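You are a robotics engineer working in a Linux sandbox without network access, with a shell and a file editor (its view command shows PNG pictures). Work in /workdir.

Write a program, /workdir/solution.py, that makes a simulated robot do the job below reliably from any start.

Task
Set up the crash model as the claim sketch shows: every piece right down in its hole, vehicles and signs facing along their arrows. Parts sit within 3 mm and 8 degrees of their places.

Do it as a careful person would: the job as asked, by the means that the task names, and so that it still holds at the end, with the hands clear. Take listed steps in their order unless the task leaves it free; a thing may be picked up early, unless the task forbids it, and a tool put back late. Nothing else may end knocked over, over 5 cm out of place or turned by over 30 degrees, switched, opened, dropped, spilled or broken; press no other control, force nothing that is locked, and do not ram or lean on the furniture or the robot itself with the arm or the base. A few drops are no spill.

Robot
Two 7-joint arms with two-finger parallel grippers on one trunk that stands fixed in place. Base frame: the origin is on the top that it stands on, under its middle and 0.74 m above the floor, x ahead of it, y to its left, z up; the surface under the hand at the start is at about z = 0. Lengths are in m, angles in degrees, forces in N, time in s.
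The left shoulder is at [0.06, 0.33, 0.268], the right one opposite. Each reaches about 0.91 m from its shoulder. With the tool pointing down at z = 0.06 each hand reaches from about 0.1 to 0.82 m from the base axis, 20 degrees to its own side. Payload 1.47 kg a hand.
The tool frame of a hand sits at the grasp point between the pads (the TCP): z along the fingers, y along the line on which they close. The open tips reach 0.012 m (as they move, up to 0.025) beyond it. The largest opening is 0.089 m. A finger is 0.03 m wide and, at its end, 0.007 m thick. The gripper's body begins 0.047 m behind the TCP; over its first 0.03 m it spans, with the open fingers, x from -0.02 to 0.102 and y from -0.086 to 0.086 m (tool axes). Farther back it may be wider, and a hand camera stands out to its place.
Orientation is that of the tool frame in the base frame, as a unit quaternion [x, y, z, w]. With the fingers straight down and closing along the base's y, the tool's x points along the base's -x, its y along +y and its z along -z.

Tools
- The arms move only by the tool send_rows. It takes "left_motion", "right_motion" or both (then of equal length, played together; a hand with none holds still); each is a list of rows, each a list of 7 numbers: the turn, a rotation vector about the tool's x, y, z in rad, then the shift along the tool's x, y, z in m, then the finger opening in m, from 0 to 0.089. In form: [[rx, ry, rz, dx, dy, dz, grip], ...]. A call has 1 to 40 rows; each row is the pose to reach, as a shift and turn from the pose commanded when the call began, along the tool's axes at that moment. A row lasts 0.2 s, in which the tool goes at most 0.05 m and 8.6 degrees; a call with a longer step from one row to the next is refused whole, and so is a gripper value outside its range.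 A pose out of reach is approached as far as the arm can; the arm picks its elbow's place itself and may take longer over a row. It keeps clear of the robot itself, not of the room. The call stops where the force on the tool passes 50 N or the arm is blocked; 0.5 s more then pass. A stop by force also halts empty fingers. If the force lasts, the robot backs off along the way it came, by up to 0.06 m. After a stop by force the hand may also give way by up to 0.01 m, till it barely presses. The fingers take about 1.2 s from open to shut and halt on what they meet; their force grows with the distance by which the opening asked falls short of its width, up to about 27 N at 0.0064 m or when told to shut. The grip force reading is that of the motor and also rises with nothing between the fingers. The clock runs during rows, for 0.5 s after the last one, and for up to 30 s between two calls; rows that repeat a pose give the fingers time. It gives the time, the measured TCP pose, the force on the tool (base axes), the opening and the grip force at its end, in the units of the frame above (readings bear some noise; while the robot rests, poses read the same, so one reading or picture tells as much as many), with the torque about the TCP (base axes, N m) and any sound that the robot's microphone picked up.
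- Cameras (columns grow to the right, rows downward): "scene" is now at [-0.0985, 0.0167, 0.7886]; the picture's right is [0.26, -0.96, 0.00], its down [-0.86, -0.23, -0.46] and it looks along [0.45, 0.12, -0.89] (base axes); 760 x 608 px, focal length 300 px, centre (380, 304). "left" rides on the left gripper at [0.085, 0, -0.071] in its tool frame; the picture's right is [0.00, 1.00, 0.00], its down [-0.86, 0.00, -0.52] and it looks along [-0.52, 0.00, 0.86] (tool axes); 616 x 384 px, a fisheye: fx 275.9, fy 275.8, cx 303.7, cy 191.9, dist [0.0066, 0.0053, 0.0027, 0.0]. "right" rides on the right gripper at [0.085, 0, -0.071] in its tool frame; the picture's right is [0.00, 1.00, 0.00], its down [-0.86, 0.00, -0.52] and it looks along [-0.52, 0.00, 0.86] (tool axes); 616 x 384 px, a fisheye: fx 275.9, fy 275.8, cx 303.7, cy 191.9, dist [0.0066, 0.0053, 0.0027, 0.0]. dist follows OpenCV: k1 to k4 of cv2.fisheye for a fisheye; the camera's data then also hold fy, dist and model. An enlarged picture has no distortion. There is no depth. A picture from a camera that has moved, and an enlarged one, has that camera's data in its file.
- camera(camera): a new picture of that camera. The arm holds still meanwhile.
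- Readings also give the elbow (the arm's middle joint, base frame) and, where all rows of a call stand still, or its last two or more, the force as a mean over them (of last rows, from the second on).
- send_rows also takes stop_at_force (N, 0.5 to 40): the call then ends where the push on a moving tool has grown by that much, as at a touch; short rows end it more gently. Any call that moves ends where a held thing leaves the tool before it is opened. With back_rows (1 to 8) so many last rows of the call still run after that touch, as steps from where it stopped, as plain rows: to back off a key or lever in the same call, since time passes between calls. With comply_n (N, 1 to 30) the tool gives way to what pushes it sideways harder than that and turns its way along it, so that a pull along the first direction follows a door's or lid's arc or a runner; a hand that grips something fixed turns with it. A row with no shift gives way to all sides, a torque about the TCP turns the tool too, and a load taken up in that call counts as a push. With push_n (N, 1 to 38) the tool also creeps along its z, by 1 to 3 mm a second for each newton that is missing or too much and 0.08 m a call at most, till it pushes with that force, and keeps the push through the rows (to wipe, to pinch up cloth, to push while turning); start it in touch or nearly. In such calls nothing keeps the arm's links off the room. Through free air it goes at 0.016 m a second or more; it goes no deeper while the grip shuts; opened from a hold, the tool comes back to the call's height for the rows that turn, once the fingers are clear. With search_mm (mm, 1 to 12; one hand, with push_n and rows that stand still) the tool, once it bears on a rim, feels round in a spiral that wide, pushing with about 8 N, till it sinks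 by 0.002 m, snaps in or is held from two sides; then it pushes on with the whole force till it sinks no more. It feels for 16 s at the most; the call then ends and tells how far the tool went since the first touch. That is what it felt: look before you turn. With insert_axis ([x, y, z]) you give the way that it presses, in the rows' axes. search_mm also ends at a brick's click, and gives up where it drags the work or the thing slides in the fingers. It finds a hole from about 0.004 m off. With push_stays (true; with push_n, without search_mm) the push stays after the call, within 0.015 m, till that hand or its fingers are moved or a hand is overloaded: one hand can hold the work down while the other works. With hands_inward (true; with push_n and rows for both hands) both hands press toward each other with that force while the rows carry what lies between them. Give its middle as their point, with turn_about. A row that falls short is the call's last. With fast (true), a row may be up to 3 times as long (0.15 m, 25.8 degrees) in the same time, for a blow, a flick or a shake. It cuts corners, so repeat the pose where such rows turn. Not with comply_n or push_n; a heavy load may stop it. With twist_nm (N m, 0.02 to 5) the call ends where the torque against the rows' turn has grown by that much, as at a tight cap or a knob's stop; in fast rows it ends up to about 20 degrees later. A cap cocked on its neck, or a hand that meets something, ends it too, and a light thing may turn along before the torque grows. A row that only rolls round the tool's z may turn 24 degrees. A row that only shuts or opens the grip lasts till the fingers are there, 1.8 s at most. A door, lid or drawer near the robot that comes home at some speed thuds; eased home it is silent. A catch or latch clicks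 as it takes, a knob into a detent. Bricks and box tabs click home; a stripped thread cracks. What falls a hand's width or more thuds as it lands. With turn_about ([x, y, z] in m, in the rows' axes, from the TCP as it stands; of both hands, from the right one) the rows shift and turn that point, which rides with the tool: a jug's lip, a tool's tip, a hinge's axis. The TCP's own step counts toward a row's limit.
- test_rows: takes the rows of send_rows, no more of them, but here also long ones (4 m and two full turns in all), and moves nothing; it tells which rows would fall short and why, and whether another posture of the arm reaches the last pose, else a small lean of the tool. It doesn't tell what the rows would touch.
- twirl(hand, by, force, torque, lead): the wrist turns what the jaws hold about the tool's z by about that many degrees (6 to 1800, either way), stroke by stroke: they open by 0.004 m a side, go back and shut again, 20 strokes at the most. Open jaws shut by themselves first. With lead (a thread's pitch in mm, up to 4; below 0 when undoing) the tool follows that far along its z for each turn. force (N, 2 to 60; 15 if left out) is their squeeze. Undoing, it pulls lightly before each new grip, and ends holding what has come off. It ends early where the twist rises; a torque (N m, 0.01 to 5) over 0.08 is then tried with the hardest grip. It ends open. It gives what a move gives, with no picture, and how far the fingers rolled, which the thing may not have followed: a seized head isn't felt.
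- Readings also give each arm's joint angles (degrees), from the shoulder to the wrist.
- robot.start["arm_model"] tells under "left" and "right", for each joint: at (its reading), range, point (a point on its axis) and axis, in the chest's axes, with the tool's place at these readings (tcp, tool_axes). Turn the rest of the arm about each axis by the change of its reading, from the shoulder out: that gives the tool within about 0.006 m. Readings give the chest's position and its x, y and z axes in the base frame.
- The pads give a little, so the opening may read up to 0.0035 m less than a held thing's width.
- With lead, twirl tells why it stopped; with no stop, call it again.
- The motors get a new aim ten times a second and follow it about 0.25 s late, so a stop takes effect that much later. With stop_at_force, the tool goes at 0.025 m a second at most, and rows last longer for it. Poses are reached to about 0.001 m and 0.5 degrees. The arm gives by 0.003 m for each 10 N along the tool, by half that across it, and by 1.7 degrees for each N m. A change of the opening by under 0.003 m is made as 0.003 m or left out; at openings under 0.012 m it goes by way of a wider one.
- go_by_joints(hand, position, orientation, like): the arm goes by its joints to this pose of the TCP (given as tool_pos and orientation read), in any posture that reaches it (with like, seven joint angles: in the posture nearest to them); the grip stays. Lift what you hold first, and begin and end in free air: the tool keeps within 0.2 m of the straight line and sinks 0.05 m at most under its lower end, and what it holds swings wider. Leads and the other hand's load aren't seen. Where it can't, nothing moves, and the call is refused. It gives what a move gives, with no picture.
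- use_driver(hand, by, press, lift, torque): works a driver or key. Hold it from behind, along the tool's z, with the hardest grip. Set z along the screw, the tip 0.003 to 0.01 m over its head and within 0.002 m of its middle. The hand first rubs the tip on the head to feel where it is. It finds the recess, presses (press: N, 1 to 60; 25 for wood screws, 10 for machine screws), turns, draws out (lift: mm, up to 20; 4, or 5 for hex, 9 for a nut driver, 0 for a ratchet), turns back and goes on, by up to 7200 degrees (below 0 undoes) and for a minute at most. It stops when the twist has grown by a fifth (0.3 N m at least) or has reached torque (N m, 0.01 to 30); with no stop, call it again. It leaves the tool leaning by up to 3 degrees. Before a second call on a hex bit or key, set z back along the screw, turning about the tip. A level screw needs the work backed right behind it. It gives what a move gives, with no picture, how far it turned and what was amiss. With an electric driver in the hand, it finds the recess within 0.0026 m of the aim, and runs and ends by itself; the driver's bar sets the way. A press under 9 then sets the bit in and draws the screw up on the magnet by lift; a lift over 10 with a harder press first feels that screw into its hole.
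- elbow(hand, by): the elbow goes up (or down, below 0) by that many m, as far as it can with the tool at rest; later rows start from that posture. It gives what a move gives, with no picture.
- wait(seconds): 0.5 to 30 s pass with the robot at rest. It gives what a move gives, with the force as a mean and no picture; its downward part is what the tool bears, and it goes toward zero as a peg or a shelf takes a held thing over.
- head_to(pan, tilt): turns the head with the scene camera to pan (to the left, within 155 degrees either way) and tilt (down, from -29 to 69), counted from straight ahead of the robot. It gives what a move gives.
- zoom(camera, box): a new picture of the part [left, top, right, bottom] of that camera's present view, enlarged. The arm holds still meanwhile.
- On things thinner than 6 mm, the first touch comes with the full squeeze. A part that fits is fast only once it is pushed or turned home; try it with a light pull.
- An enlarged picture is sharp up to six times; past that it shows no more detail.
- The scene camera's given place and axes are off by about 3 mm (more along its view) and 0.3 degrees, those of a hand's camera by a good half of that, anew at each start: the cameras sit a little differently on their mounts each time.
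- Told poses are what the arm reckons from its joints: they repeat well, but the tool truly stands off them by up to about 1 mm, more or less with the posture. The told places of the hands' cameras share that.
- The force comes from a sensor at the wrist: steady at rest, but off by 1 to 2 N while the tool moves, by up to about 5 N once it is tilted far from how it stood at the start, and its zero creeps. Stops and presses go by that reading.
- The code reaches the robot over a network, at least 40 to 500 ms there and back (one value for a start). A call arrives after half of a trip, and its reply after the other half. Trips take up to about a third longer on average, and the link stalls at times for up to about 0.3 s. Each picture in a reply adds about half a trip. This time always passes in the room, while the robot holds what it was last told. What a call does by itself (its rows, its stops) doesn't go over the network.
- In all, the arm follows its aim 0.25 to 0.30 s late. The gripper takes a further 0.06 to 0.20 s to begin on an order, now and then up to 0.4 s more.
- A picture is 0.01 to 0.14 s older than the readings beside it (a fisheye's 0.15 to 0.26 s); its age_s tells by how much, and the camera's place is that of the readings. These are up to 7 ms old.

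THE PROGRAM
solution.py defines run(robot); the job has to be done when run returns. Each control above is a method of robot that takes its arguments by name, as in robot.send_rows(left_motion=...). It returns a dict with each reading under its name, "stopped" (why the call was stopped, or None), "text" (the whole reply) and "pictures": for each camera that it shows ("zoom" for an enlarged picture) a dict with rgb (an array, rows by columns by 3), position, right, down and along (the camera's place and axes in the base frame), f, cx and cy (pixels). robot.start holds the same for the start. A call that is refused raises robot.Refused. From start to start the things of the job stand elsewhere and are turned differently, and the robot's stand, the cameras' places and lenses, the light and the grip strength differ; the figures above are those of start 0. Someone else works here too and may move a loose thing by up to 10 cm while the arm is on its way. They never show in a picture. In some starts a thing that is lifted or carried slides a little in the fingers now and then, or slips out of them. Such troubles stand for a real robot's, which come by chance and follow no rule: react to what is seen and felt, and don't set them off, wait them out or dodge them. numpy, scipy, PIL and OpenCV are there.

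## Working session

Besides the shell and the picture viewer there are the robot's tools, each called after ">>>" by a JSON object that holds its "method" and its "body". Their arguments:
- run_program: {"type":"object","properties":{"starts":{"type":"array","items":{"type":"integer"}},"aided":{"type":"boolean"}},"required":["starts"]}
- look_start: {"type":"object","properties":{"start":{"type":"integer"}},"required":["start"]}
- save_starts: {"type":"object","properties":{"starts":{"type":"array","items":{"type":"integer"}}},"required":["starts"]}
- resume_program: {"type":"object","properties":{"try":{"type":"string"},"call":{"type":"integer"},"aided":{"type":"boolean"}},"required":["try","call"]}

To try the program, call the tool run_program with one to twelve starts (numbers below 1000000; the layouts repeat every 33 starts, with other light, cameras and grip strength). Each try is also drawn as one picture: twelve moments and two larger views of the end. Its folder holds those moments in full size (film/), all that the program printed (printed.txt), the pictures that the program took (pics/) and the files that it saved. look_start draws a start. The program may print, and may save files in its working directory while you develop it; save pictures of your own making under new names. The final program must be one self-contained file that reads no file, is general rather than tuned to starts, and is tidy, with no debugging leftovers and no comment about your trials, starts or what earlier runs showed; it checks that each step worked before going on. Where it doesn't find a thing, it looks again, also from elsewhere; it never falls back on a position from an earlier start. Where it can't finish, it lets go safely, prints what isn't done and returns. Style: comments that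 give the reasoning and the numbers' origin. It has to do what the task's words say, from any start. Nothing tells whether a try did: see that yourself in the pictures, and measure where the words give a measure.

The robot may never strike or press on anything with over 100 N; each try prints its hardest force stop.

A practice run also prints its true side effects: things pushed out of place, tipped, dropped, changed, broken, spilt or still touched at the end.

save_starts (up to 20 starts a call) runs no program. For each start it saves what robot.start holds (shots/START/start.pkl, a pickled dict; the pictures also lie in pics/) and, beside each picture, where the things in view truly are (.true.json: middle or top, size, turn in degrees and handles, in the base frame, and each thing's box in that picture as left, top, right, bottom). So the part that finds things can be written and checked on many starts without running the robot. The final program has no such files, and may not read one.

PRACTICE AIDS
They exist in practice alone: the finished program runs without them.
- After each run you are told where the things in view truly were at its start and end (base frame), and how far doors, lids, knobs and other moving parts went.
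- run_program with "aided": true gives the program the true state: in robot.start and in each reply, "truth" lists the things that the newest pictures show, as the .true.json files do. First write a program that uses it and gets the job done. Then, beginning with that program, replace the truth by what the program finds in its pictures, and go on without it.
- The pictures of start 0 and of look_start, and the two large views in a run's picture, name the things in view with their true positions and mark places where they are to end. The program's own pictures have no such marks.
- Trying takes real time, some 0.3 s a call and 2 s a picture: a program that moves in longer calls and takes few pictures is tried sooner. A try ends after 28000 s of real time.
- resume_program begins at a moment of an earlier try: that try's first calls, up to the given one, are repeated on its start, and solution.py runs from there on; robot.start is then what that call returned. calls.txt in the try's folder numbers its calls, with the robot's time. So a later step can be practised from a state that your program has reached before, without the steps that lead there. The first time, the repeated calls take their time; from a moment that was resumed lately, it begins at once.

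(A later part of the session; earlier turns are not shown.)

>>> {"method": "run_program", "body": {"starts": [103,119,129,110,117,109,124], "aided": true}}

```text
start 103: the program ran to its end; ended at 1200 s after 668 calls; force stops 0; side effects: none; picture: runs/027_start103/film.png
truly, at the start (base frame, m): model pickup middle [0.323, -0.349, 0.019], turned 37.0 degrees; model car middle [0.167, 0.309, 0.016], turned 40.0 degrees; model bus middle [0.188, 0.496, 0.014], turned 165.0 degrees; model van middle [0.185, -0.334, 0.021], turned -71.0 degrees; model barrel middle [0.379, 0.552, 0.016], turned -63.0 degrees; model barrel middle [0.074, -0.19, 0.016], turned -165.0 degrees; model hydrant middle [0.083, 0.096, 0.018], turned 149.0 degrees; impact marker middle [0.256, -0.247, 0.04], turned -96.0 degrees; stop sign middle [0.321, -0.196, 0.046], turned -96.0 degrees; stop sign middle [0.339, 0.311, 0.046], turned -90.0 degrees; speed limit sign middle [0.339, 0.421, 0.046], turned -90.0 degrees; school sign middle [0.444, -0.195, 0.039], turned -94.0 degrees; model street lamp middle [0.375, -0.257, 0.05], turned -96.0 degrees; model tree middle [0.104, -0.024, 0.035], turned 154.0 degrees; model tree middle [0.3, 0.464, 0.035], turned 159.0 degrees; crossroads board middle [0.3, 0.07, 0.01], turned -90.0 degrees
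truly, at the end (base frame, m): model pickup middle [0.27, 0.037, 0.029], turned 15.0 degrees; model car middle [0.278, 0.11, 0.027], turned -90.0 degrees; model bus middle [0.388, 0.092, 0.033], turned -180.0 degrees; model van middle [0.322, -0.055, 0.031], turned 90.0 degrees; model barrel middle [0.195, 0.048, 0.027], turned -180.0 degrees; model barrel middle [0.278, 0.18, 0.027], turned 180.0 degrees; model hydrant middle [0.23, 0.136, 0.029], turned -180.0 degrees; impact marker middle [0.332, 0.058, 0.042], turned 90.0 degrees; stop sign middle [0.23, -0.002, 0.048], turned -90.0 degrees; stop sign middle [0.37, 0.136, 0.048], turned 89.0 degrees; speed limit sign middle [0.23, 0.22, 0.048], turned 180.0 degrees; school sign middle [0.37, -0.08, 0.05], turned 1.0 degrees; model street lamp middle [0.37, -0.002, 0.052], turned 1.0 degrees; model tree middle [0.405, 0.18, 0.046], turned -88.0 degrees; model tree middle [0.195, -0.055, 0.046], turned 91.0 degrees; lollipop middle [0.451, -0.76, 0.167], turned 0.0 degrees
Setback: there is no grip on the car
The model is set up.

start 119: the program ran to its end; ended at 1065 s after 622 calls; force stops 0; side effects: none; picture: runs/027_start119/film.png
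truly, at the start (base frame, m): model pickup middle [0.235, -0.354, 0.018], turned 165.0 degrees; model car middle [0.16, 0.464, 0.016], turned 28.0 degrees; model bus middle [0.468, 0.496, 0.014], turned 111.0 degrees; model van middle [0.049, -0.139, 0.019], turned 18.0 degrees; model barrel middle [0.137, 0.246, 0.016], turned 112.0 degrees; model barrel middle [0.458, -0.382, 0.009], turned -163.0 degrees; model hydrant middle [0.36, 0.286, 0.018], turned 42.0 degrees; impact marker middle [0.325, -0.251, 0.04], turned -94.0 degrees; stop sign middle [0.388, -0.198, 0.046], turned -94.0 degrees; stop sign middle [0.375, 0.327, 0.046], turned -90.0 degrees; speed limit sign middle [0.375, 0.437, 0.046], turned -90.0 degrees; school sign middle [0.381, -0.387, 0.039], turned -166.0 degrees; model street lamp middle [0.445, -0.256, 0.05], turned -94.0 degrees; model tree middle [0.17, -0.02, 0.035], turned -11.0 degrees; model tree middle [0.335, 0.528, 0.035], turned -89.0 degrees; claim sketch middle [0.613, -0.179, 0.133], turned -93.0 degrees
truly, at the end (base frame, m): model pickup middle [0.32, 0.037, 0.029], turned 15.0 degrees; model car middle [0.328, 0.11, 0.027], turned -90.0 degrees; model bus middle [0.438, 0.092, 0.033], turned -180.0 degrees; model van middle [0.372, -0.055, 0.031], turned 90.0 degrees; model barrel middle [0.245, 0.048, 0.027], turned 0.0 degrees; model barrel middle [0.328, 0.18, 0.027], turned -90.0 degrees; model hydrant middle [0.28, 0.136, 0.029], turned 90.0 degrees; impact marker middle [0.382, 0.058, 0.042], turned 180.0 degrees; stop sign middle [0.28, -0.002, 0.048], turned -90.0 degrees; stop sign middle [0.42, 0.136, 0.048], turned 90.0 degrees; speed limit sign middle [0.28, 0.22, 0.048], turned 180.0 degrees; school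 sign middle [0.42, -0.08, 0.05], turned 0.0 degrees; model street lamp middle [0.42, -0.002, 0.052], turned 90.0 degrees; model tree middle [0.455, 0.18, 0.046], turned -91.0 degrees; model tree middle [0.245, -0.055, 0.046], turned 179.0 degrees; lollipop middle [0.501, -0.76, 0.167], turned 0.0 degrees
The model is set up.

start 129: the program ran to its end; ended at 1721 s after 911 calls; force stops 0; side effects: none; picture: runs/027_start129/film.png
truly, at the start (base frame, m): model pickup middle [0.124, -0.233, 0.018], turned -54.0 degrees; model car middle [0.142, 0.276, 0.016], turned 84.0 degrees; model bus middle [0.165, 0.436, 0.014], turned -152.0 degrees; model van middle [0.455, -0.423, 0.014], turned -13.0 degrees; model barrel middle [0.48, 0.316, 0.016], turned 92.0 degrees; model barrel middle [0.37, -0.463, 0.016], turned 2.0 degrees; model hydrant middle [0.489, 0.402, 0.018], turned 10.0 degrees; impact marker middle [0.315, -0.3, 0.04], turned -90.0 degrees; stop sign middle [0.375, -0.243, 0.046], turned -90.0 degrees; stop sign middle [0.375, 0.277, 0.046], turned -90.0 degrees; speed limit sign middle [0.375, 0.387, 0.046], turned -90.0 degrees; school sign middle [0.335, -0.412, 0.039], turned -144.0 degrees; model street lamp middle [0.435, -0.298, 0.05], turned -90.0 degrees; model tree middle [0.483, -0.287, 0.035], turned 87.0 degrees; model tree middle [0.356, 0.494, 0.035], turned -108.0 degrees; model piece holder middle [0.34, -0.295, 0.009], turned -90.0 degrees
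truly, at the end (base frame, m): model pickup middle [0.32, -0.013, 0.029], turned 15.0 degrees; model car middle [0.328, 0.06, 0.027], turned -90.0 degrees; model bus middle [0.438, 0.042, 0.033], turned 180.0 degrees; model van middle [0.372, -0.105, 0.031], turned 90.0 degrees; model barrel middle [0.245, -0.002, 0.027], turned -90.0 degrees; model barrel middle [0.328, 0.13, 0.027], turned 0.0 degrees; model hydrant middle [0.28, 0.086, 0.029], turned -179.0 degrees; impact marker middle [0.382, 0.008, 0.042], turned 180.0 degrees; stop sign middle [0.28, -0.052, 0.048], turned -90.0 degrees; stop sign middle [0.42, 0.086, 0.048], turned 90.0 degrees; speed limit sign middle [0.28, 0.17, 0.048], turned 180.0 degrees; school sign middle [0.42, -0.13, 0.05], turned 0.0 degrees; model street lamp middle [0.42, -0.052, 0.052], turned 180.0 degrees; model tree middle [0.455, 0.13, 0.046], turned 90.0 degrees; model tree middle [0.245, -0.105, 0.046], turned -178.0 degrees; lollipop middle [0.501, -0.81, 0.167], turned 0.0 degrees
Setback: the car slipped out
Setback: the stop sign slipped out
Setback: the stop sign slipped out
The model is set up.

start 110: the program ran to its end; ended at 1589 s after 808 calls; force stops 0; side effects: none; picture: runs/027_start110/film.png
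truly, at the start (base frame, m): model pickup middle [0.075, -0.131, 0.018], turned 58.0 degrees; model car middle [0.495, 0.544, 0.016], turned -95.0 degrees; model bus middle [0.188, 0.509, 0.014], turned -87.0 degrees; model van middle [0.144, 0.081, 0.019], turned -125.0 degrees; model barrel middle [0.156, 0.492, 0.016], turned 80.0 degrees; model barrel middle [0.211, -0.149, 0.016], turned 178.0 degrees; model hydrant middle [0.18, 0.178, 0.018], turned -64.0 degrees; impact marker middle [0.362, -0.093, 0.04], turned -91.0 degrees; stop sign middle [0.423, -0.037, 0.046], turned -91.0 degrees; stop sign middle [0.375, 0.477, 0.046], turned -90.0 degrees; speed limit sign middle [0.375, 0.587, 0.046], turned -90.0 degrees; school sign middle [0.352, -0.243, 0.039], turned 69.0 degrees; model street lamp middle [0.482, -0.093, 0.05], turned -91.0 degrees; model tree middle [0.453, -0.218, 0.035], turned 72.0 degrees; model tree middle [0.261, 0.713, 0.035], turned -22.0 degrees; claim sketch middle [0.631, 0.005, 0.133], turned -89.0 degrees
truly, at the end (base frame, m): model pickup middle [0.32, 0.187, 0.029], turned 15.0 degrees; model car middle [0.328, 0.26, 0.027], turned -91.0 degrees; model bus middle [0.188, 0.509, 0.014], turned -87.0 degrees; model van middle [0.372, 0.095, 0.031], turned 90.0 degrees; model barrel middle [0.245, 0.198, 0.027], turned 0.0 degrees; model barrel middle [0.328, 0.33, 0.027], turned 0.0 degrees; model hydrant middle [0.28, 0.286, 0.029], turned -90.0 degrees; impact marker middle [0.382, 0.208, 0.042], turned 0.0 degrees; stop sign middle [0.42, 0.286, 0.048], turned 89.0 degrees; stop sign middle [0.28, 0.148, 0.048], turned -90.0 degrees; speed limit sign middle [0.28, 0.37, 0.048], turned -180.0 degrees; school sign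 middle [0.42, 0.07, 0.05], turned 1.0 degrees; model street lamp middle [0.42, 0.148, 0.052], turned -90.0 degrees; model tree middle [0.455, 0.33, 0.046], turned -90.0 degrees; model tree middle [0.245, 0.095, 0.046], turned -179.0 degrees; candy bowl middle [0.5, -0.64, 0.183], turned 0.0 degrees
Setback: the bus didn't come between the pads
Setback: the bus didn't come between the pads
Setback: the bus didn't come between the pads
Setback: the bus didn't come between the pads
Setback: the bus didn't come between the pads
Setback: the bus didn't come between the pads
Setback: the bus didn't come between the pads
Setback: the bus didn't come between the pads
Setback: the bus didn't come between the pads
Setback: the bus didn't come between the pads
Setback: the bus didn't come between the pads
Setback: the bus didn't come between the pads
Setback: the barrel didn't come between the pads
Setback: the barrel is not where it was
Setback: the stop sign has to be seen from another side
Not in place: bus

start 117: the program ran to its end; ended at 1356 s after 666 calls; force stops 1, the hardest at 58 N; side effects: none; picture: runs/027_start117/film.png
truly, at the start (base frame, m): model pickup middle [0.448, -0.075, 0.018], turned 98.0 degrees; model car middle [0.155, 0.512, 0.017], turned 11.0 degrees; model bus middle [0.426, 0.626, 0.014], turned 114.0 degrees; model van middle [0.072, -0.202, 0.019], turned 147.0 degrees; model barrel middle [0.1, 0.597, 0.016], turned 69.0 degrees; model barrel middle [0.105, -0.066, 0.016], turned -25.0 degrees; model hydrant middle [0.442, 0.565, 0.018], turned -109.0 degrees; impact marker middle [0.265, -0.15, 0.04], turned -90.0 degrees; stop sign middle [0.325, -0.093, 0.046], turned -90.0 degrees; stop sign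 middle [0.325, 0.427, 0.046], turned -90.0 degrees; speed limit sign middle [0.325, 0.537, 0.046], turned -90.0 degrees; school sign middle [0.262, -0.317, 0.039], turned -54.0 degrees; model street lamp middle [0.385, -0.148, 0.05], turned -90.0 degrees; model tree middle [0.178, -0.283, 0.035], turned 172.0 degrees; model tree middle [0.061, 0.417, 0.035], turned 160.0 degrees; claim sketch middle [0.586, -0.062, 0.133], turned -89.0 degrees
truly, at the end (base frame, m): model pickup middle [0.27, 0.137, 0.029], turned 15.0 degrees; model car middle [0.278, 0.21, 0.027], turned -91.0 degrees; model bus middle [0.388, 0.192, 0.033], turned -180.0 degrees; model van middle [0.322, 0.045, 0.031], turned 90.0 degrees; model barrel middle [0.195, 0.148, 0.027], turned -90.0 degrees; model barrel middle [0.278, 0.28, 0.027], turned 3.0 degrees; model hydrant middle [0.23, 0.236, 0.029], turned 179.0 degrees; impact marker middle [0.332, 0.158, 0.042], turned 0.0 degrees; stop sign middle [0.23, 0.098, 0.048], turned -91.0 degrees; stop sign middle [0.37, 0.236, 0.048], turned 92.0 degrees; speed limit sign middle [0.23, 0.32, 0.048], turned -180.0 degrees; school sign middle [0.37, 0.02, 0.05], turned 1.0 degrees; model street lamp middle [0.37, 0.098, 0.052], turned 180.0 degrees; model tree middle [0.195, 0.045, 0.046], turned 93.0 degrees; model tree middle [0.405, 0.28, 0.046], turned 92.0 degrees; candy bowl middle [0.45, -0.69, 0.183], turned 0.0 degrees
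Setback: there is no grip on the van
The model is set up.

start 109: the program ran to its end; ended at 927 s after 580 calls; force stops 0; side effects: none; picture: runs/027_start109/film.png
truly, at the start (base frame, m): model pickup middle [0.482, -0.244, 0.019], turned 173.0 degrees; model car middle [0.484, 0.371, 0.016], turned -89.0 degrees; model bus middle [0.426, 0.559, 0.014], turned -167.0 degrees; model van middle [0.141, -0.005, 0.019], turned -135.0 degrees; model barrel middle [0.131, 0.092, 0.016], turned -90.0 degrees; model barrel middle [0.117, -0.184, 0.016], turned -71.0 degrees; model hydrant middle [0.275, 0.585, 0.018], turned 34.0 degrees; impact marker middle [0.323, -0.193, 0.04], turned -92.0 degrees; stop sign middle [0.385, -0.139, 0.046], turned -92.0 degrees; stop sign middle [0.367, 0.373, 0.046], turned -87.0 degrees; speed limit sign middle [0.361, 0.483, 0.046], turned -87.0 degrees; school sign middle [0.319, -0.355, 0.039], turned -25.0 degrees; model street lamp middle [0.443, -0.196, 0.05], turned -92.0 degrees; model tree middle [0.19, -0.259, 0.035], turned -96.0 degrees; model tree middle [0.486, 0.462, 0.014], turned 111.0 degrees; leaflet middle [0.62, 0.401, 0.133], turned -88.0 degrees
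truly, at the end (base frame, m): model pickup middle [0.32, 0.087, 0.029], turned 15.0 degrees; model car middle [0.328, 0.16, 0.027], turned -90.0 degrees; model bus middle [0.438, 0.142, 0.033], turned 180.0 degrees; model van middle [0.372, -0.005, 0.031], turned 89.0 degrees; model barrel middle [0.328, 0.23, 0.027], turned -90.0 degrees; model barrel middle [0.245, 0.098, 0.027], turned -180.0 degrees; model hydrant middle [0.28, 0.186, 0.029], turned 0.0 degrees; impact marker middle [0.382, 0.108, 0.042], turned -90.0 degrees; stop sign middle [0.42, 0.186, 0.048], turned 89.0 degrees; stop sign middle [0.28, 0.048, 0.048], turned -91.0 degrees; speed limit sign middle [0.28, 0.27, 0.048], turned 180.0 degrees; school sign middle [0.42, -0.03, 0.05], turned 0.0 degrees; model street lamp middle [0.42, 0.048, 0.052], turned 180.0 degrees; model tree middle [0.245, -0.005, 0.046], turned 180.0 degrees; model tree middle [0.455, 0.23, 0.046], turned 89.0 degrees; candy bowl middle [0.5, -0.74, 0.183], turned 0.0 degrees
The model is set up.

start 124: the program ran to its end; ended at 1082 s after 576 calls; force stops 0; side effects: none; picture: runs/027_start124/film.png
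truly, at the start (base frame, m): model pickup middle [0.43, -0.442, 0.018], turned -97.0 degrees; model car middle [0.255, 0.305, 0.025], turned -90.0 degrees; model bus middle [0.161, 0.205, 0.022], turned -97.0 degrees; model van middle [0.252, -0.318, 0.029], turned -87.0 degrees; model barrel middle [0.181, 0.457, 0.016], turned -148.0 degrees; model barrel middle [0.162, -0.259, 0.016], turned -101.0 degrees; model hydrant middle [0.302, 0.45, 0.018], turned 35.0 degrees; impact marker middle [0.31, -0.29, 0.04], turned -87.0 degrees; stop sign middle [0.368, -0.23, 0.046], turned -87.0 degrees; stop sign middle [0.375, 0.277, 0.046], turned -90.0 degrees; speed limit sign middle [0.375, 0.387, 0.046], turned -90.0 degrees; school sign middle [0.293, -0.472, 0.039], turned 82.0 degrees; model street lamp middle [0.43, -0.282, 0.05], turned -87.0 degrees; model tree middle [0.017, -0.245, 0.013], turned 94.0 degrees; model tree middle [0.482, 0.342, 0.035], turned 98.0 degrees; leaflet middle [0.621, 0.192, 0.133], turned -89.0 degrees
truly, at the end (base frame, m): model pickup middle [0.32, -0.013, 0.029], turned 15.0 degrees; model car middle [0.328, 0.06, 0.027], turned -90.0 degrees; model bus middle [0.438, 0.042, 0.033], turned 180.0 degrees; model van middle [0.372, -0.105, 0.031], turned 90.0 degrees; model barrel middle [0.328, 0.13, 0.027], turned 0.0 degrees; model barrel middle [0.245, -0.002, 0.027], turned 180.0 degrees; model hydrant middle [0.28, 0.086, 0.029], turned -88.0 degrees; impact marker middle [0.382, 0.008, 0.042], turned -90.0 degrees; stop sign middle [0.28, -0.052, 0.048], turned -90.0 degrees; stop sign middle [0.42, 0.086, 0.048], turned 91.0 degrees; speed limit sign middle [0.28, 0.17, 0.048], turned 180.0 degrees; school sign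 middle [0.42, -0.13, 0.05], turned 0.0 degrees; model street lamp middle [0.42, -0.052, 0.052], turned 0.0 degrees; model tree middle [0.455, 0.13, 0.046], turned 92.0 degrees; model tree middle [0.245, -0.105, 0.046], turned 89.0 degrees; lollipop middle [0.501, -0.81, 0.167], turned 0.0 degrees
The model is set up.
```

```bash
cd /workdir && cp solution.py dev/solution_027.py && awk '/MOVE bus/{f=1} f' runs/027_start110/log.txt | grep -v "still there\|picture .* scene\|bearings\|refit\|posture off" | cut -c1-220 | head -90; grep -n "bus" runs/027_start110/log.txt | head -8 | cut -c1-200
```

```text
[246] MOVE bus up -0.08 left w8 tip [ -0.  -6. -12.] lean -15/-15 cost 5.6 -> flat [ 0.   1.  -0.1] t=444
[247]   picture 80 left t=483
[247]   examined bus as bus 0.85 [188.8 508.3  13.3] moved 1.4 up -0.08 gap -0.5 plain
[247]     rival 0.65
[247]       truth: err [ 0.8 -0.7 -0.7] yaw 0 tilt 95/94 z 0.014
[280]   replan bus up -0.08 left w8 tip [ -0.  -6. -14.] lean -5/-5 cost 4.5 -> flat [ 0.   1.  -0.1]
[280]   stopped: send_rows stopped in row 2 (left hand): the force on the tool changed by as much as was asked; the commanded pose now lies on the row's line, as far along as the tool got
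[280]   missed by 9.9 mm 0.1 deg [-24. -21. -28. 170. -25.  34. -25.]
[280]   gripped False gap 20.0 of 8.0 off [0.85 1.1  9.81]
[280] SETBACK Setback("the bus didn't come between the pads") 
[301] MOVE bus up -0.08 left w8 tip [ -0.  -6. -14.] lean 5/5 cost 5.9 -> flat [ 0.   1.  -0.1] t=520
[302]   picture 81 left t=549
[302]   examined bus as bus 0.88 [185.8 509.4  13.9] moved 3.3 up -0.07 gap 0.1 plain
[302]     rival 0.37
[302]       truth: err [-2.2  0.4 -0.1] yaw 0 tilt 94/94 z 0.014
[315]   replan bus up -0.07 left w8 tip [ -0.  -6. -14.] lean 6/5 cost 4.6 -> flat [ 0.   1.  -0.1]
[315]   stopped: send_rows stopped in row 2 (left hand): the force on the tool changed by as much as was asked; the commanded pose now lies on the row's line, as far along as the tool got
[315]   missed by 9.9 mm 0.5 deg [-69. -21.  26. 171.  11.  33. 130.]
[315]   gripped False gap 20.0 of 8.0 off [0.71 0.19 9.88]
[315] SETBACK Setback("the bus didn't come between the pads") 
[328] MOVE bus up -0.07 left w8 tip [ -0.  -6. -12.] lean 16/15 cost 5.2 -> flat [ 0.   1.  -0.1] t=569
[328]   picture 82 left t=584
[328]   examined bus as bus 0.93 [186.1 509.5  14. ] moved 0.3 up -0.08 gap 0.3 plain
[328]     rival 0.35
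[328]       truth: err [-1.9  0.5  0. ] yaw 0 tilt 95/94 z 0.014
[338]   replan bus up -0.08 left w8 tip [ -0.  -6. -12.] lean 15/15 cost 4.4 -> flat [ 0.   1.  -0.1]
[338]   stopped: send_rows stopped in row 2 (left hand): the force on the tool changed by as much as was asked; the commanded pose now lies on the row's line, as far along as the tool got
[338]   missed by 12.5 mm 0.5 deg [-74. -15.  35. 164.  -2.  41. 144.]
[338]   gripped False gap 20.0 of 8.0 off [ 2.84  0.04 12.16]
[338] SETBACK Setback("the bus didn't come between the pads") 
[351] MOVE bus up -0.08 left w8 tip [ -0.  -6. -12.] lean -15/-15 cost 5.0 -> flat [ 0.   1.  -0.1] t=600
[351]   picture 83 left t=620
[351]   examined bus as bus 0.85 [189.  508.3  13.3] moved 3.2 up -0.08 gap -0.5 plain
[351]     rival 0.52
[351]       truth: err [ 1.  -0.7 -0.7] yaw 0 tilt 95/94 z 0.014
[370]   replan bus up -0.08 left w8 tip [ -0.  -6. -12.] lean -15/-15 cost 5.6 -> flat [ 0.   1.  -0.1]
[370]   stopped: send_rows stopped in row 2 (left hand): the force on the tool changed by as much as was asked; the commanded pose now lies on the row's line, as far along as the tool got
[370]   missed by 13.0 mm 0.4 deg [-36. -12.  -6. 164. -16.  42. -25.]
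[370]   gripped False gap 20.0 of 8.0 off [ 2.41  0.34 12.81]
[370] SETBACK Setback("the bus didn't come between the pads") 
[374] MOVE bus up -0.08 left w8 tip [ -0.  -6. -14.] lean 5/5 cost 5.9 -> flat [ 0.   1.  -0.1] t=645
[374]   picture 84 left t=657
[375]   examined bus as bus 0.89 [185.9 509.6  13.8] moved 3.4 up -0.08 gap -0.0 plain
[375]     rival 0.34
[375]       truth: err [-2.1  0.6 -0.2] yaw -0 tilt 95/94 z 0.014
[376]   replan bus up -0.08 left w8 tip [ -0.  -6. -14.] lean 5/5 cost 4.5 -> flat [ 0.   1.  -0.1]
[376]   stopped: send_rows stopped in row 2 (left hand): the force on the tool changed by as much as was asked; the commanded pose now lies on the row's line, as far along as the tool got
[376]   missed by 9.1 mm 0.3 deg [-76. -23.  36. 171.  19.  33. 124.]
[376]   gripped False gap 20.0 of 8.0 off [1.67 0.54 8.97]
[376] SETBACK Setback("the bus didn't come between the pads") 
[385] MOVE bus up -0.08 left w8 tip [ -0.  -6. -12.] lean 15/15 cost 4.3 -> flat [ 0.   1.  -0.1] t=665
[385]   picture 85 left t=676
[385]   examined bus as bus 0.93 [185.8 509.7  14. ] moved 0.2 up -0.06 gap 0.1 plain
[385]     rival 0.36
[385]       truth: err [-2.2  0.7 -0. ] yaw 0 tilt 93/94 z 0.014
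[395]   replan bus up -0.06 left w8 tip [ -0.  -6. -12.] lean 17/15 cost 5.6 -> flat [ 0.   1.  -0.1]
[395]   stopped: send_rows stopped in row 2 (left hand): the force on the tool changed by as much as was asked; the commanded pose now lies on the row's line, as far along as the tool got
[395]   missed by 13.4 mm 0.3 deg [-84. -16.  46. 163.   3.  42. 141.]
[395]   gripped False gap 20.0 of 8.0 off [ 3.87 -0.65 12.79]
[395] SETBACK Setback("the bus didn't come between the pads") 
[408] MOVE bus up -0.06 left w8 tip [ -0.  -6. -12.] lean -17/-15 cost 4.9 -> flat [ 0.   1.  -0.1] t=692
[408]   picture 86 left t=712
[409]   examined bus as bus 0.85 [188.6 507.9  13.2] moved 3.4 up -0.08 gap -0.5 plain
[409]     rival 0.55
[409]       truth: err [ 0.6 -1.1 -0.8] yaw 0 tilt 95/94 z 0.014
[428]   replan bus up -0.08 left w8 tip [ -0.  -6. -12.] lean -15/-15 cost 3.5 -> flat [ 0.   1.  -0.1]
[428]   stopped: send_rows stopped in row 2 (left hand): the force on the tool changed by as much as was asked; the commanded pose now lies on the row's line, as far along as the tool got
[428]   missed by 13.2 mm 0.2 deg [-45. -12.   4. 164. -13.  42. -27.]
[428]   gripped False gap 20.0 of 8.0 off [ 2.99  0.17 12.8 ]
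[428] SETBACK Setback("the bus didn't come between the pads") 
[430] MOVE bus up -0.08 left w8 tip [ -0.  -6. -14.] lean -5/-5 cost 4.3 -> flat [ 0.   1.  -0.1] t=738
[430]   picture 87 left t=743
[430]   examined bus as bus 0.88 [189.  508.1  13.5] moved 0.5 up -0.08 gap -0.2 plain
[430]     rival 0.51
[430]       truth: err [ 1.  -0.9 -0.5] yaw 0 tilt 95/94 z 0.014
[432]   replan bus up -0.08 left w8 tip [ -0.  -6. -14.] lean -5/-5 cost 4.2 -> flat [ 0.   1.  -0.1]
[432]   stopped: send_rows stopped in row 2 (left hand): the force on the tool changed by as much as was asked; the commanded pose now lies on the row's line, as far along as the tool got
[432]   missed by 9.9 mm 0.3 deg [-42. -19.  -5. 171. -10.  32. -36.]
[432]   gripped False gap 20.0 of 8.0 off [1.75 0.23 9.76]
[432] SETBACK Setback("the bus didn't come between the pads") 
[452] MOVE bus up -0.08 left w8 tip [ -0.  -6. -12.] lean 15/15 cost 5.8 -> flat [ 0.   1.  -0.1] t=751
[453]   picture 88 left t=779
[453]   examined bus as bus 0.92 [185.8 509.7  14. ] moved 3.6 up -0.08 gap 0.2 plain
[453]     rival 0.37
[453]       truth: err [-2.2  0.7 -0. ] yaw 0 tilt 94/94 z 0.014
[469]   replan bus up -0.08 left w8 tip [ -0.  -6. -12.] lean 16/15 cost 4.0 -> flat [ 0.   1.  -0.1]
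[469]   stopped: send_rows stopped in row 2 (left hand): the force on the tool changed by as much as was asked; the commanded pose now lies on the row's line, as far along as the tool got
[469]   missed by 12.7 mm 0.4 deg [-87. -18.  50. 164.   6.  41. 137.]
[469]   gripped False gap 20.0 of 8.0 off [ 3.3   0.94 12.25]
[469] SETBACK Setback("the bus didn't come between the pads") 
39:[15] read bus (-22, 88, 0) 3 match 0.83 lead 5899
85:[100]   found bus left 0.79 [189. 509.  14.] up -0.09
104:[110]   examined bus as bus 0.87 [189.6 509.2  14.1] moved 0.6 up -0.08 gap 0.2 plain
309:[246] MOVE bus up -0.08 left w8 tip [ -0.  -6. -12.] lean -15/-15 cost 5.6 -> flat [ 0.   1.  -0.1] t=444
315:[247]   examined bus as bus 0.85 [188.8 508.3  13.3] moved 1.4 up -0.08 gap -0.5 plain
318:[280]   replan bus up -0.08 left w8 tip [ -0.  -6. -14.] lean -5/-5 cost 4.5 -> flat [ 0.   1.  -0.1]
322:[280] SETBACK Setback("the bus didn't come between the pads") 
323:[301] MOVE bus up -0.08 left w8 tip [ -0.  -6. -14.] lean 5/5 cost 5.9 -> flat [ 0.   1.  -0.1] t=520
```

```bash
cd /workdir && grep -n -B32 -A22 "passed its limit" runs/027_start117/log.txt | cut -c1-240
```

```text
244-[176]   replan pickup up 1.00 left w24 tip [-9.  0. 20.] lean -10/-10 cost 1.6 -> OWN
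245-[176]   gripped True gap 23.9 of 24.0 off [ 0.27 -0.55 -0.4 ]
246-[176]   picture 65 left t=366
247-[176]   in hand: share 0.89 moved [ 0.69 -0.01 -0.38] [-0.5   0.21  0.07]
248-[176]       truth: err [-0.3  2.5 -1.3] yaw 0 tilt 1/1 z 0.063
249-[176]   put pickup up 1.00 left w24 tip [-9.  0. 20.] lean -10/-10 cost 0.5 -> OWN
250-[176]   bearings left [-0.49 -1.29  0.08] 0.3 deg
251-[176]   posture off [-24.  -2.  24.  -1.  12.   3. -10.] links 99 mm
252-[176]   picture 66 left t=373
253-[176]   in hand: share 0.81 moved [ 0.49 -0.04  0.29] [-0.09  0.47  0.04]
254-[176]       truth: err [ 1.1  0.1 -0.4] yaw 0 tilt 1/1 z 0.115
255-[176]     refit board share 0.98 [ 0.59 -2.32 -0.64] [-0.3  -0.14  0.01]
256-[176]   picture 67 left t=379
257-[176]   in hand: share 0.88 moved [ 0.33 -0.4  -0.32] [ 0.06 -0.28 -0.06]
258-[176]       truth: err [ 0.4  0.4 -1. ] yaw 0 tilt 1/1 z 0.05
259-[176]     refit board share 0.97 [-0.06  0.38 -0.03] [ 0.   -0.1   0.04]
260-[176]   pushed: left -0.3 drift [ -0.19  -0.5  -12.5 ] [ 0.   -0.01 -0.02] force [-0.5, 0.9, 7.8]
261-[176]     eased [-0.6  0.7  0.3] [2.3, 0.3, -0.1]
262-[176]   bearings left [-1.06  0.79 -0.14] 0.4 deg
263-[177]   picture 68 left t=392
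264-[177]     refit board share 0.98 [ 0.14 -0.34  0.04] [-0.    0.01 -0.01]
265-[177]   sits? pickup left share 0.87 [-0.12  0.31  0.15] [ 0.24  0.12 -0.08]
266-[177]       truth: err [ 0.8  0.  -0.4] yaw 0 tilt 0/0 z 0.029
267-[184] MOVE van up 0.94 left w72 tip [ 0. 20. 16.] lean -44/-40 cost 11.2 -> OWN t=392
268-[184]   posture off [-35.   4.  37.   1. -12. -10.   6.] links 100 mm
269-[184]   picture 69 left t=406
270-[185]   examined van as van 0.91 [  72.2 -200.3   18. ] moved 1.5 up 0.94 gap -1.4 plain
271-[185]     rival 0.24
272-[185]       truth: err [ 0.2  1.7 -1. ] yaw 0 tilt 20/20 z 0.019
273-[189] SETBACK Setback('there is no grip on the van') 
274-[193] no plan for van
275-[203] MOVE bus up -0.07 left w43 tip [-10.   4.  12.] lean 50/-40 cost 5.4 -> flat [1. 0. 0.] t=406
276:[204]   stopped: send_rows stopped in row 6 (left hand): the force on the tool passed its limit at 58 N (the readings are from after the stop); the commanded pose is now the measured one
277-[204]   missed by 465.7 mm 60.2 deg [-18.  23.   9. 101.  41.  76. -42.]
278-[204]   rise [0. 0. 1.]
279-[204]   missed by 18.8 mm 2.1 deg [ -62.   44.   -1.   89.   37.   88. -142.]
280-[204]   no way
281-[204]   replan bus up -0.07 left w43 tip [-11.   3.  12.] lean -40/50 cost 5.8 -> flat [1. 0. 0.]
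282-[204]   posture off [ 26.   3. -32.  -2.  15.   9.  -9.] links 100 mm
283-[204]   picture 70 left t=453
284-[205]     refit board share 0.87 [-0.47  5.69 -0.23] [-0.16  0.51  0.12]
285-[205]     refit holder share 0.97 [ 1.97  6.58 -0.84] [0.89 0.14 0.47]
286-[205]     refit holder share 0.73 [ 1.37  2.44 -0.57] [0.31 0.66 0.31]
287-[205]   examined bus as bus 0.86 [424.5 628.8  12.5] moved 1.3 up -0.08 gap -1.4 plain
288-[205]     rival 0.35
289-[205]       truth: err [-1.5  2.8 -1.5] yaw 0 tilt 95/94 z 0.014
290-[206]   replan bus up -0.08 left w43 tip [-11.   3.  12.] lean -40/50 cost 5.3 -> flat [1. 0. 0.]
291-[206]   gripped True gap 42.8 of 43.0 off [-0.37  0.13  0.52]
292-[206]   picture 71 left t=466
293-[206]   in hand: share 0.73 moved [ 1.1   0.43 -0.27] [ 0.01 -0.14 -0.24]
294-[206]       truth: err [-1.2  1.8 -0.9] yaw 0 tilt 95/94 z 0.058
295-[207]   put bus up -0.08 left w43 tip [-9.  3. 12.] lean -40/50 cost 2.0 -> flat [1. 0. 0.]
296-[207]   posture off [ 24.  -4. -31.  -0.  12.   2. -11.] links 100 mm
297-[207]   picture 72 left t=478
298-[207]   in hand: share 0.78 moved [ 0.6   0.74 -0.28] [-0.3   0.05  0.02]
```

```bash
cd /workdir; ls; wc -l src/*.py; ls runs | tail -20
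```

```text
__pycache__
all.py
dev
pics
runs
shots
solution.py
src
src_bak1
src_bak2
src_bak3
src_bak4
src_bak5
src_bak6
src_bak7
src_bak8
start0
v
   212 src/a_geom.py
   175 src/b_shapes.py
   270 src/c_vision.py
   150 src/d_find.py
   139 src/e_body.py
   359 src/f_world.py
   362 src/g_arm.py
   359 src/h_plan.py
   397 src/i_survey.py
   295 src/j_job.py
    14 src/z_run.py
  2732 total
w_20
w_21
w_22
w_23
w_24
w_25
w_26
w_27
w_28
w_29
w_3
w_30
w_31
w_32
w_4
w_5
w_6
w_7
w_8
w_9
```

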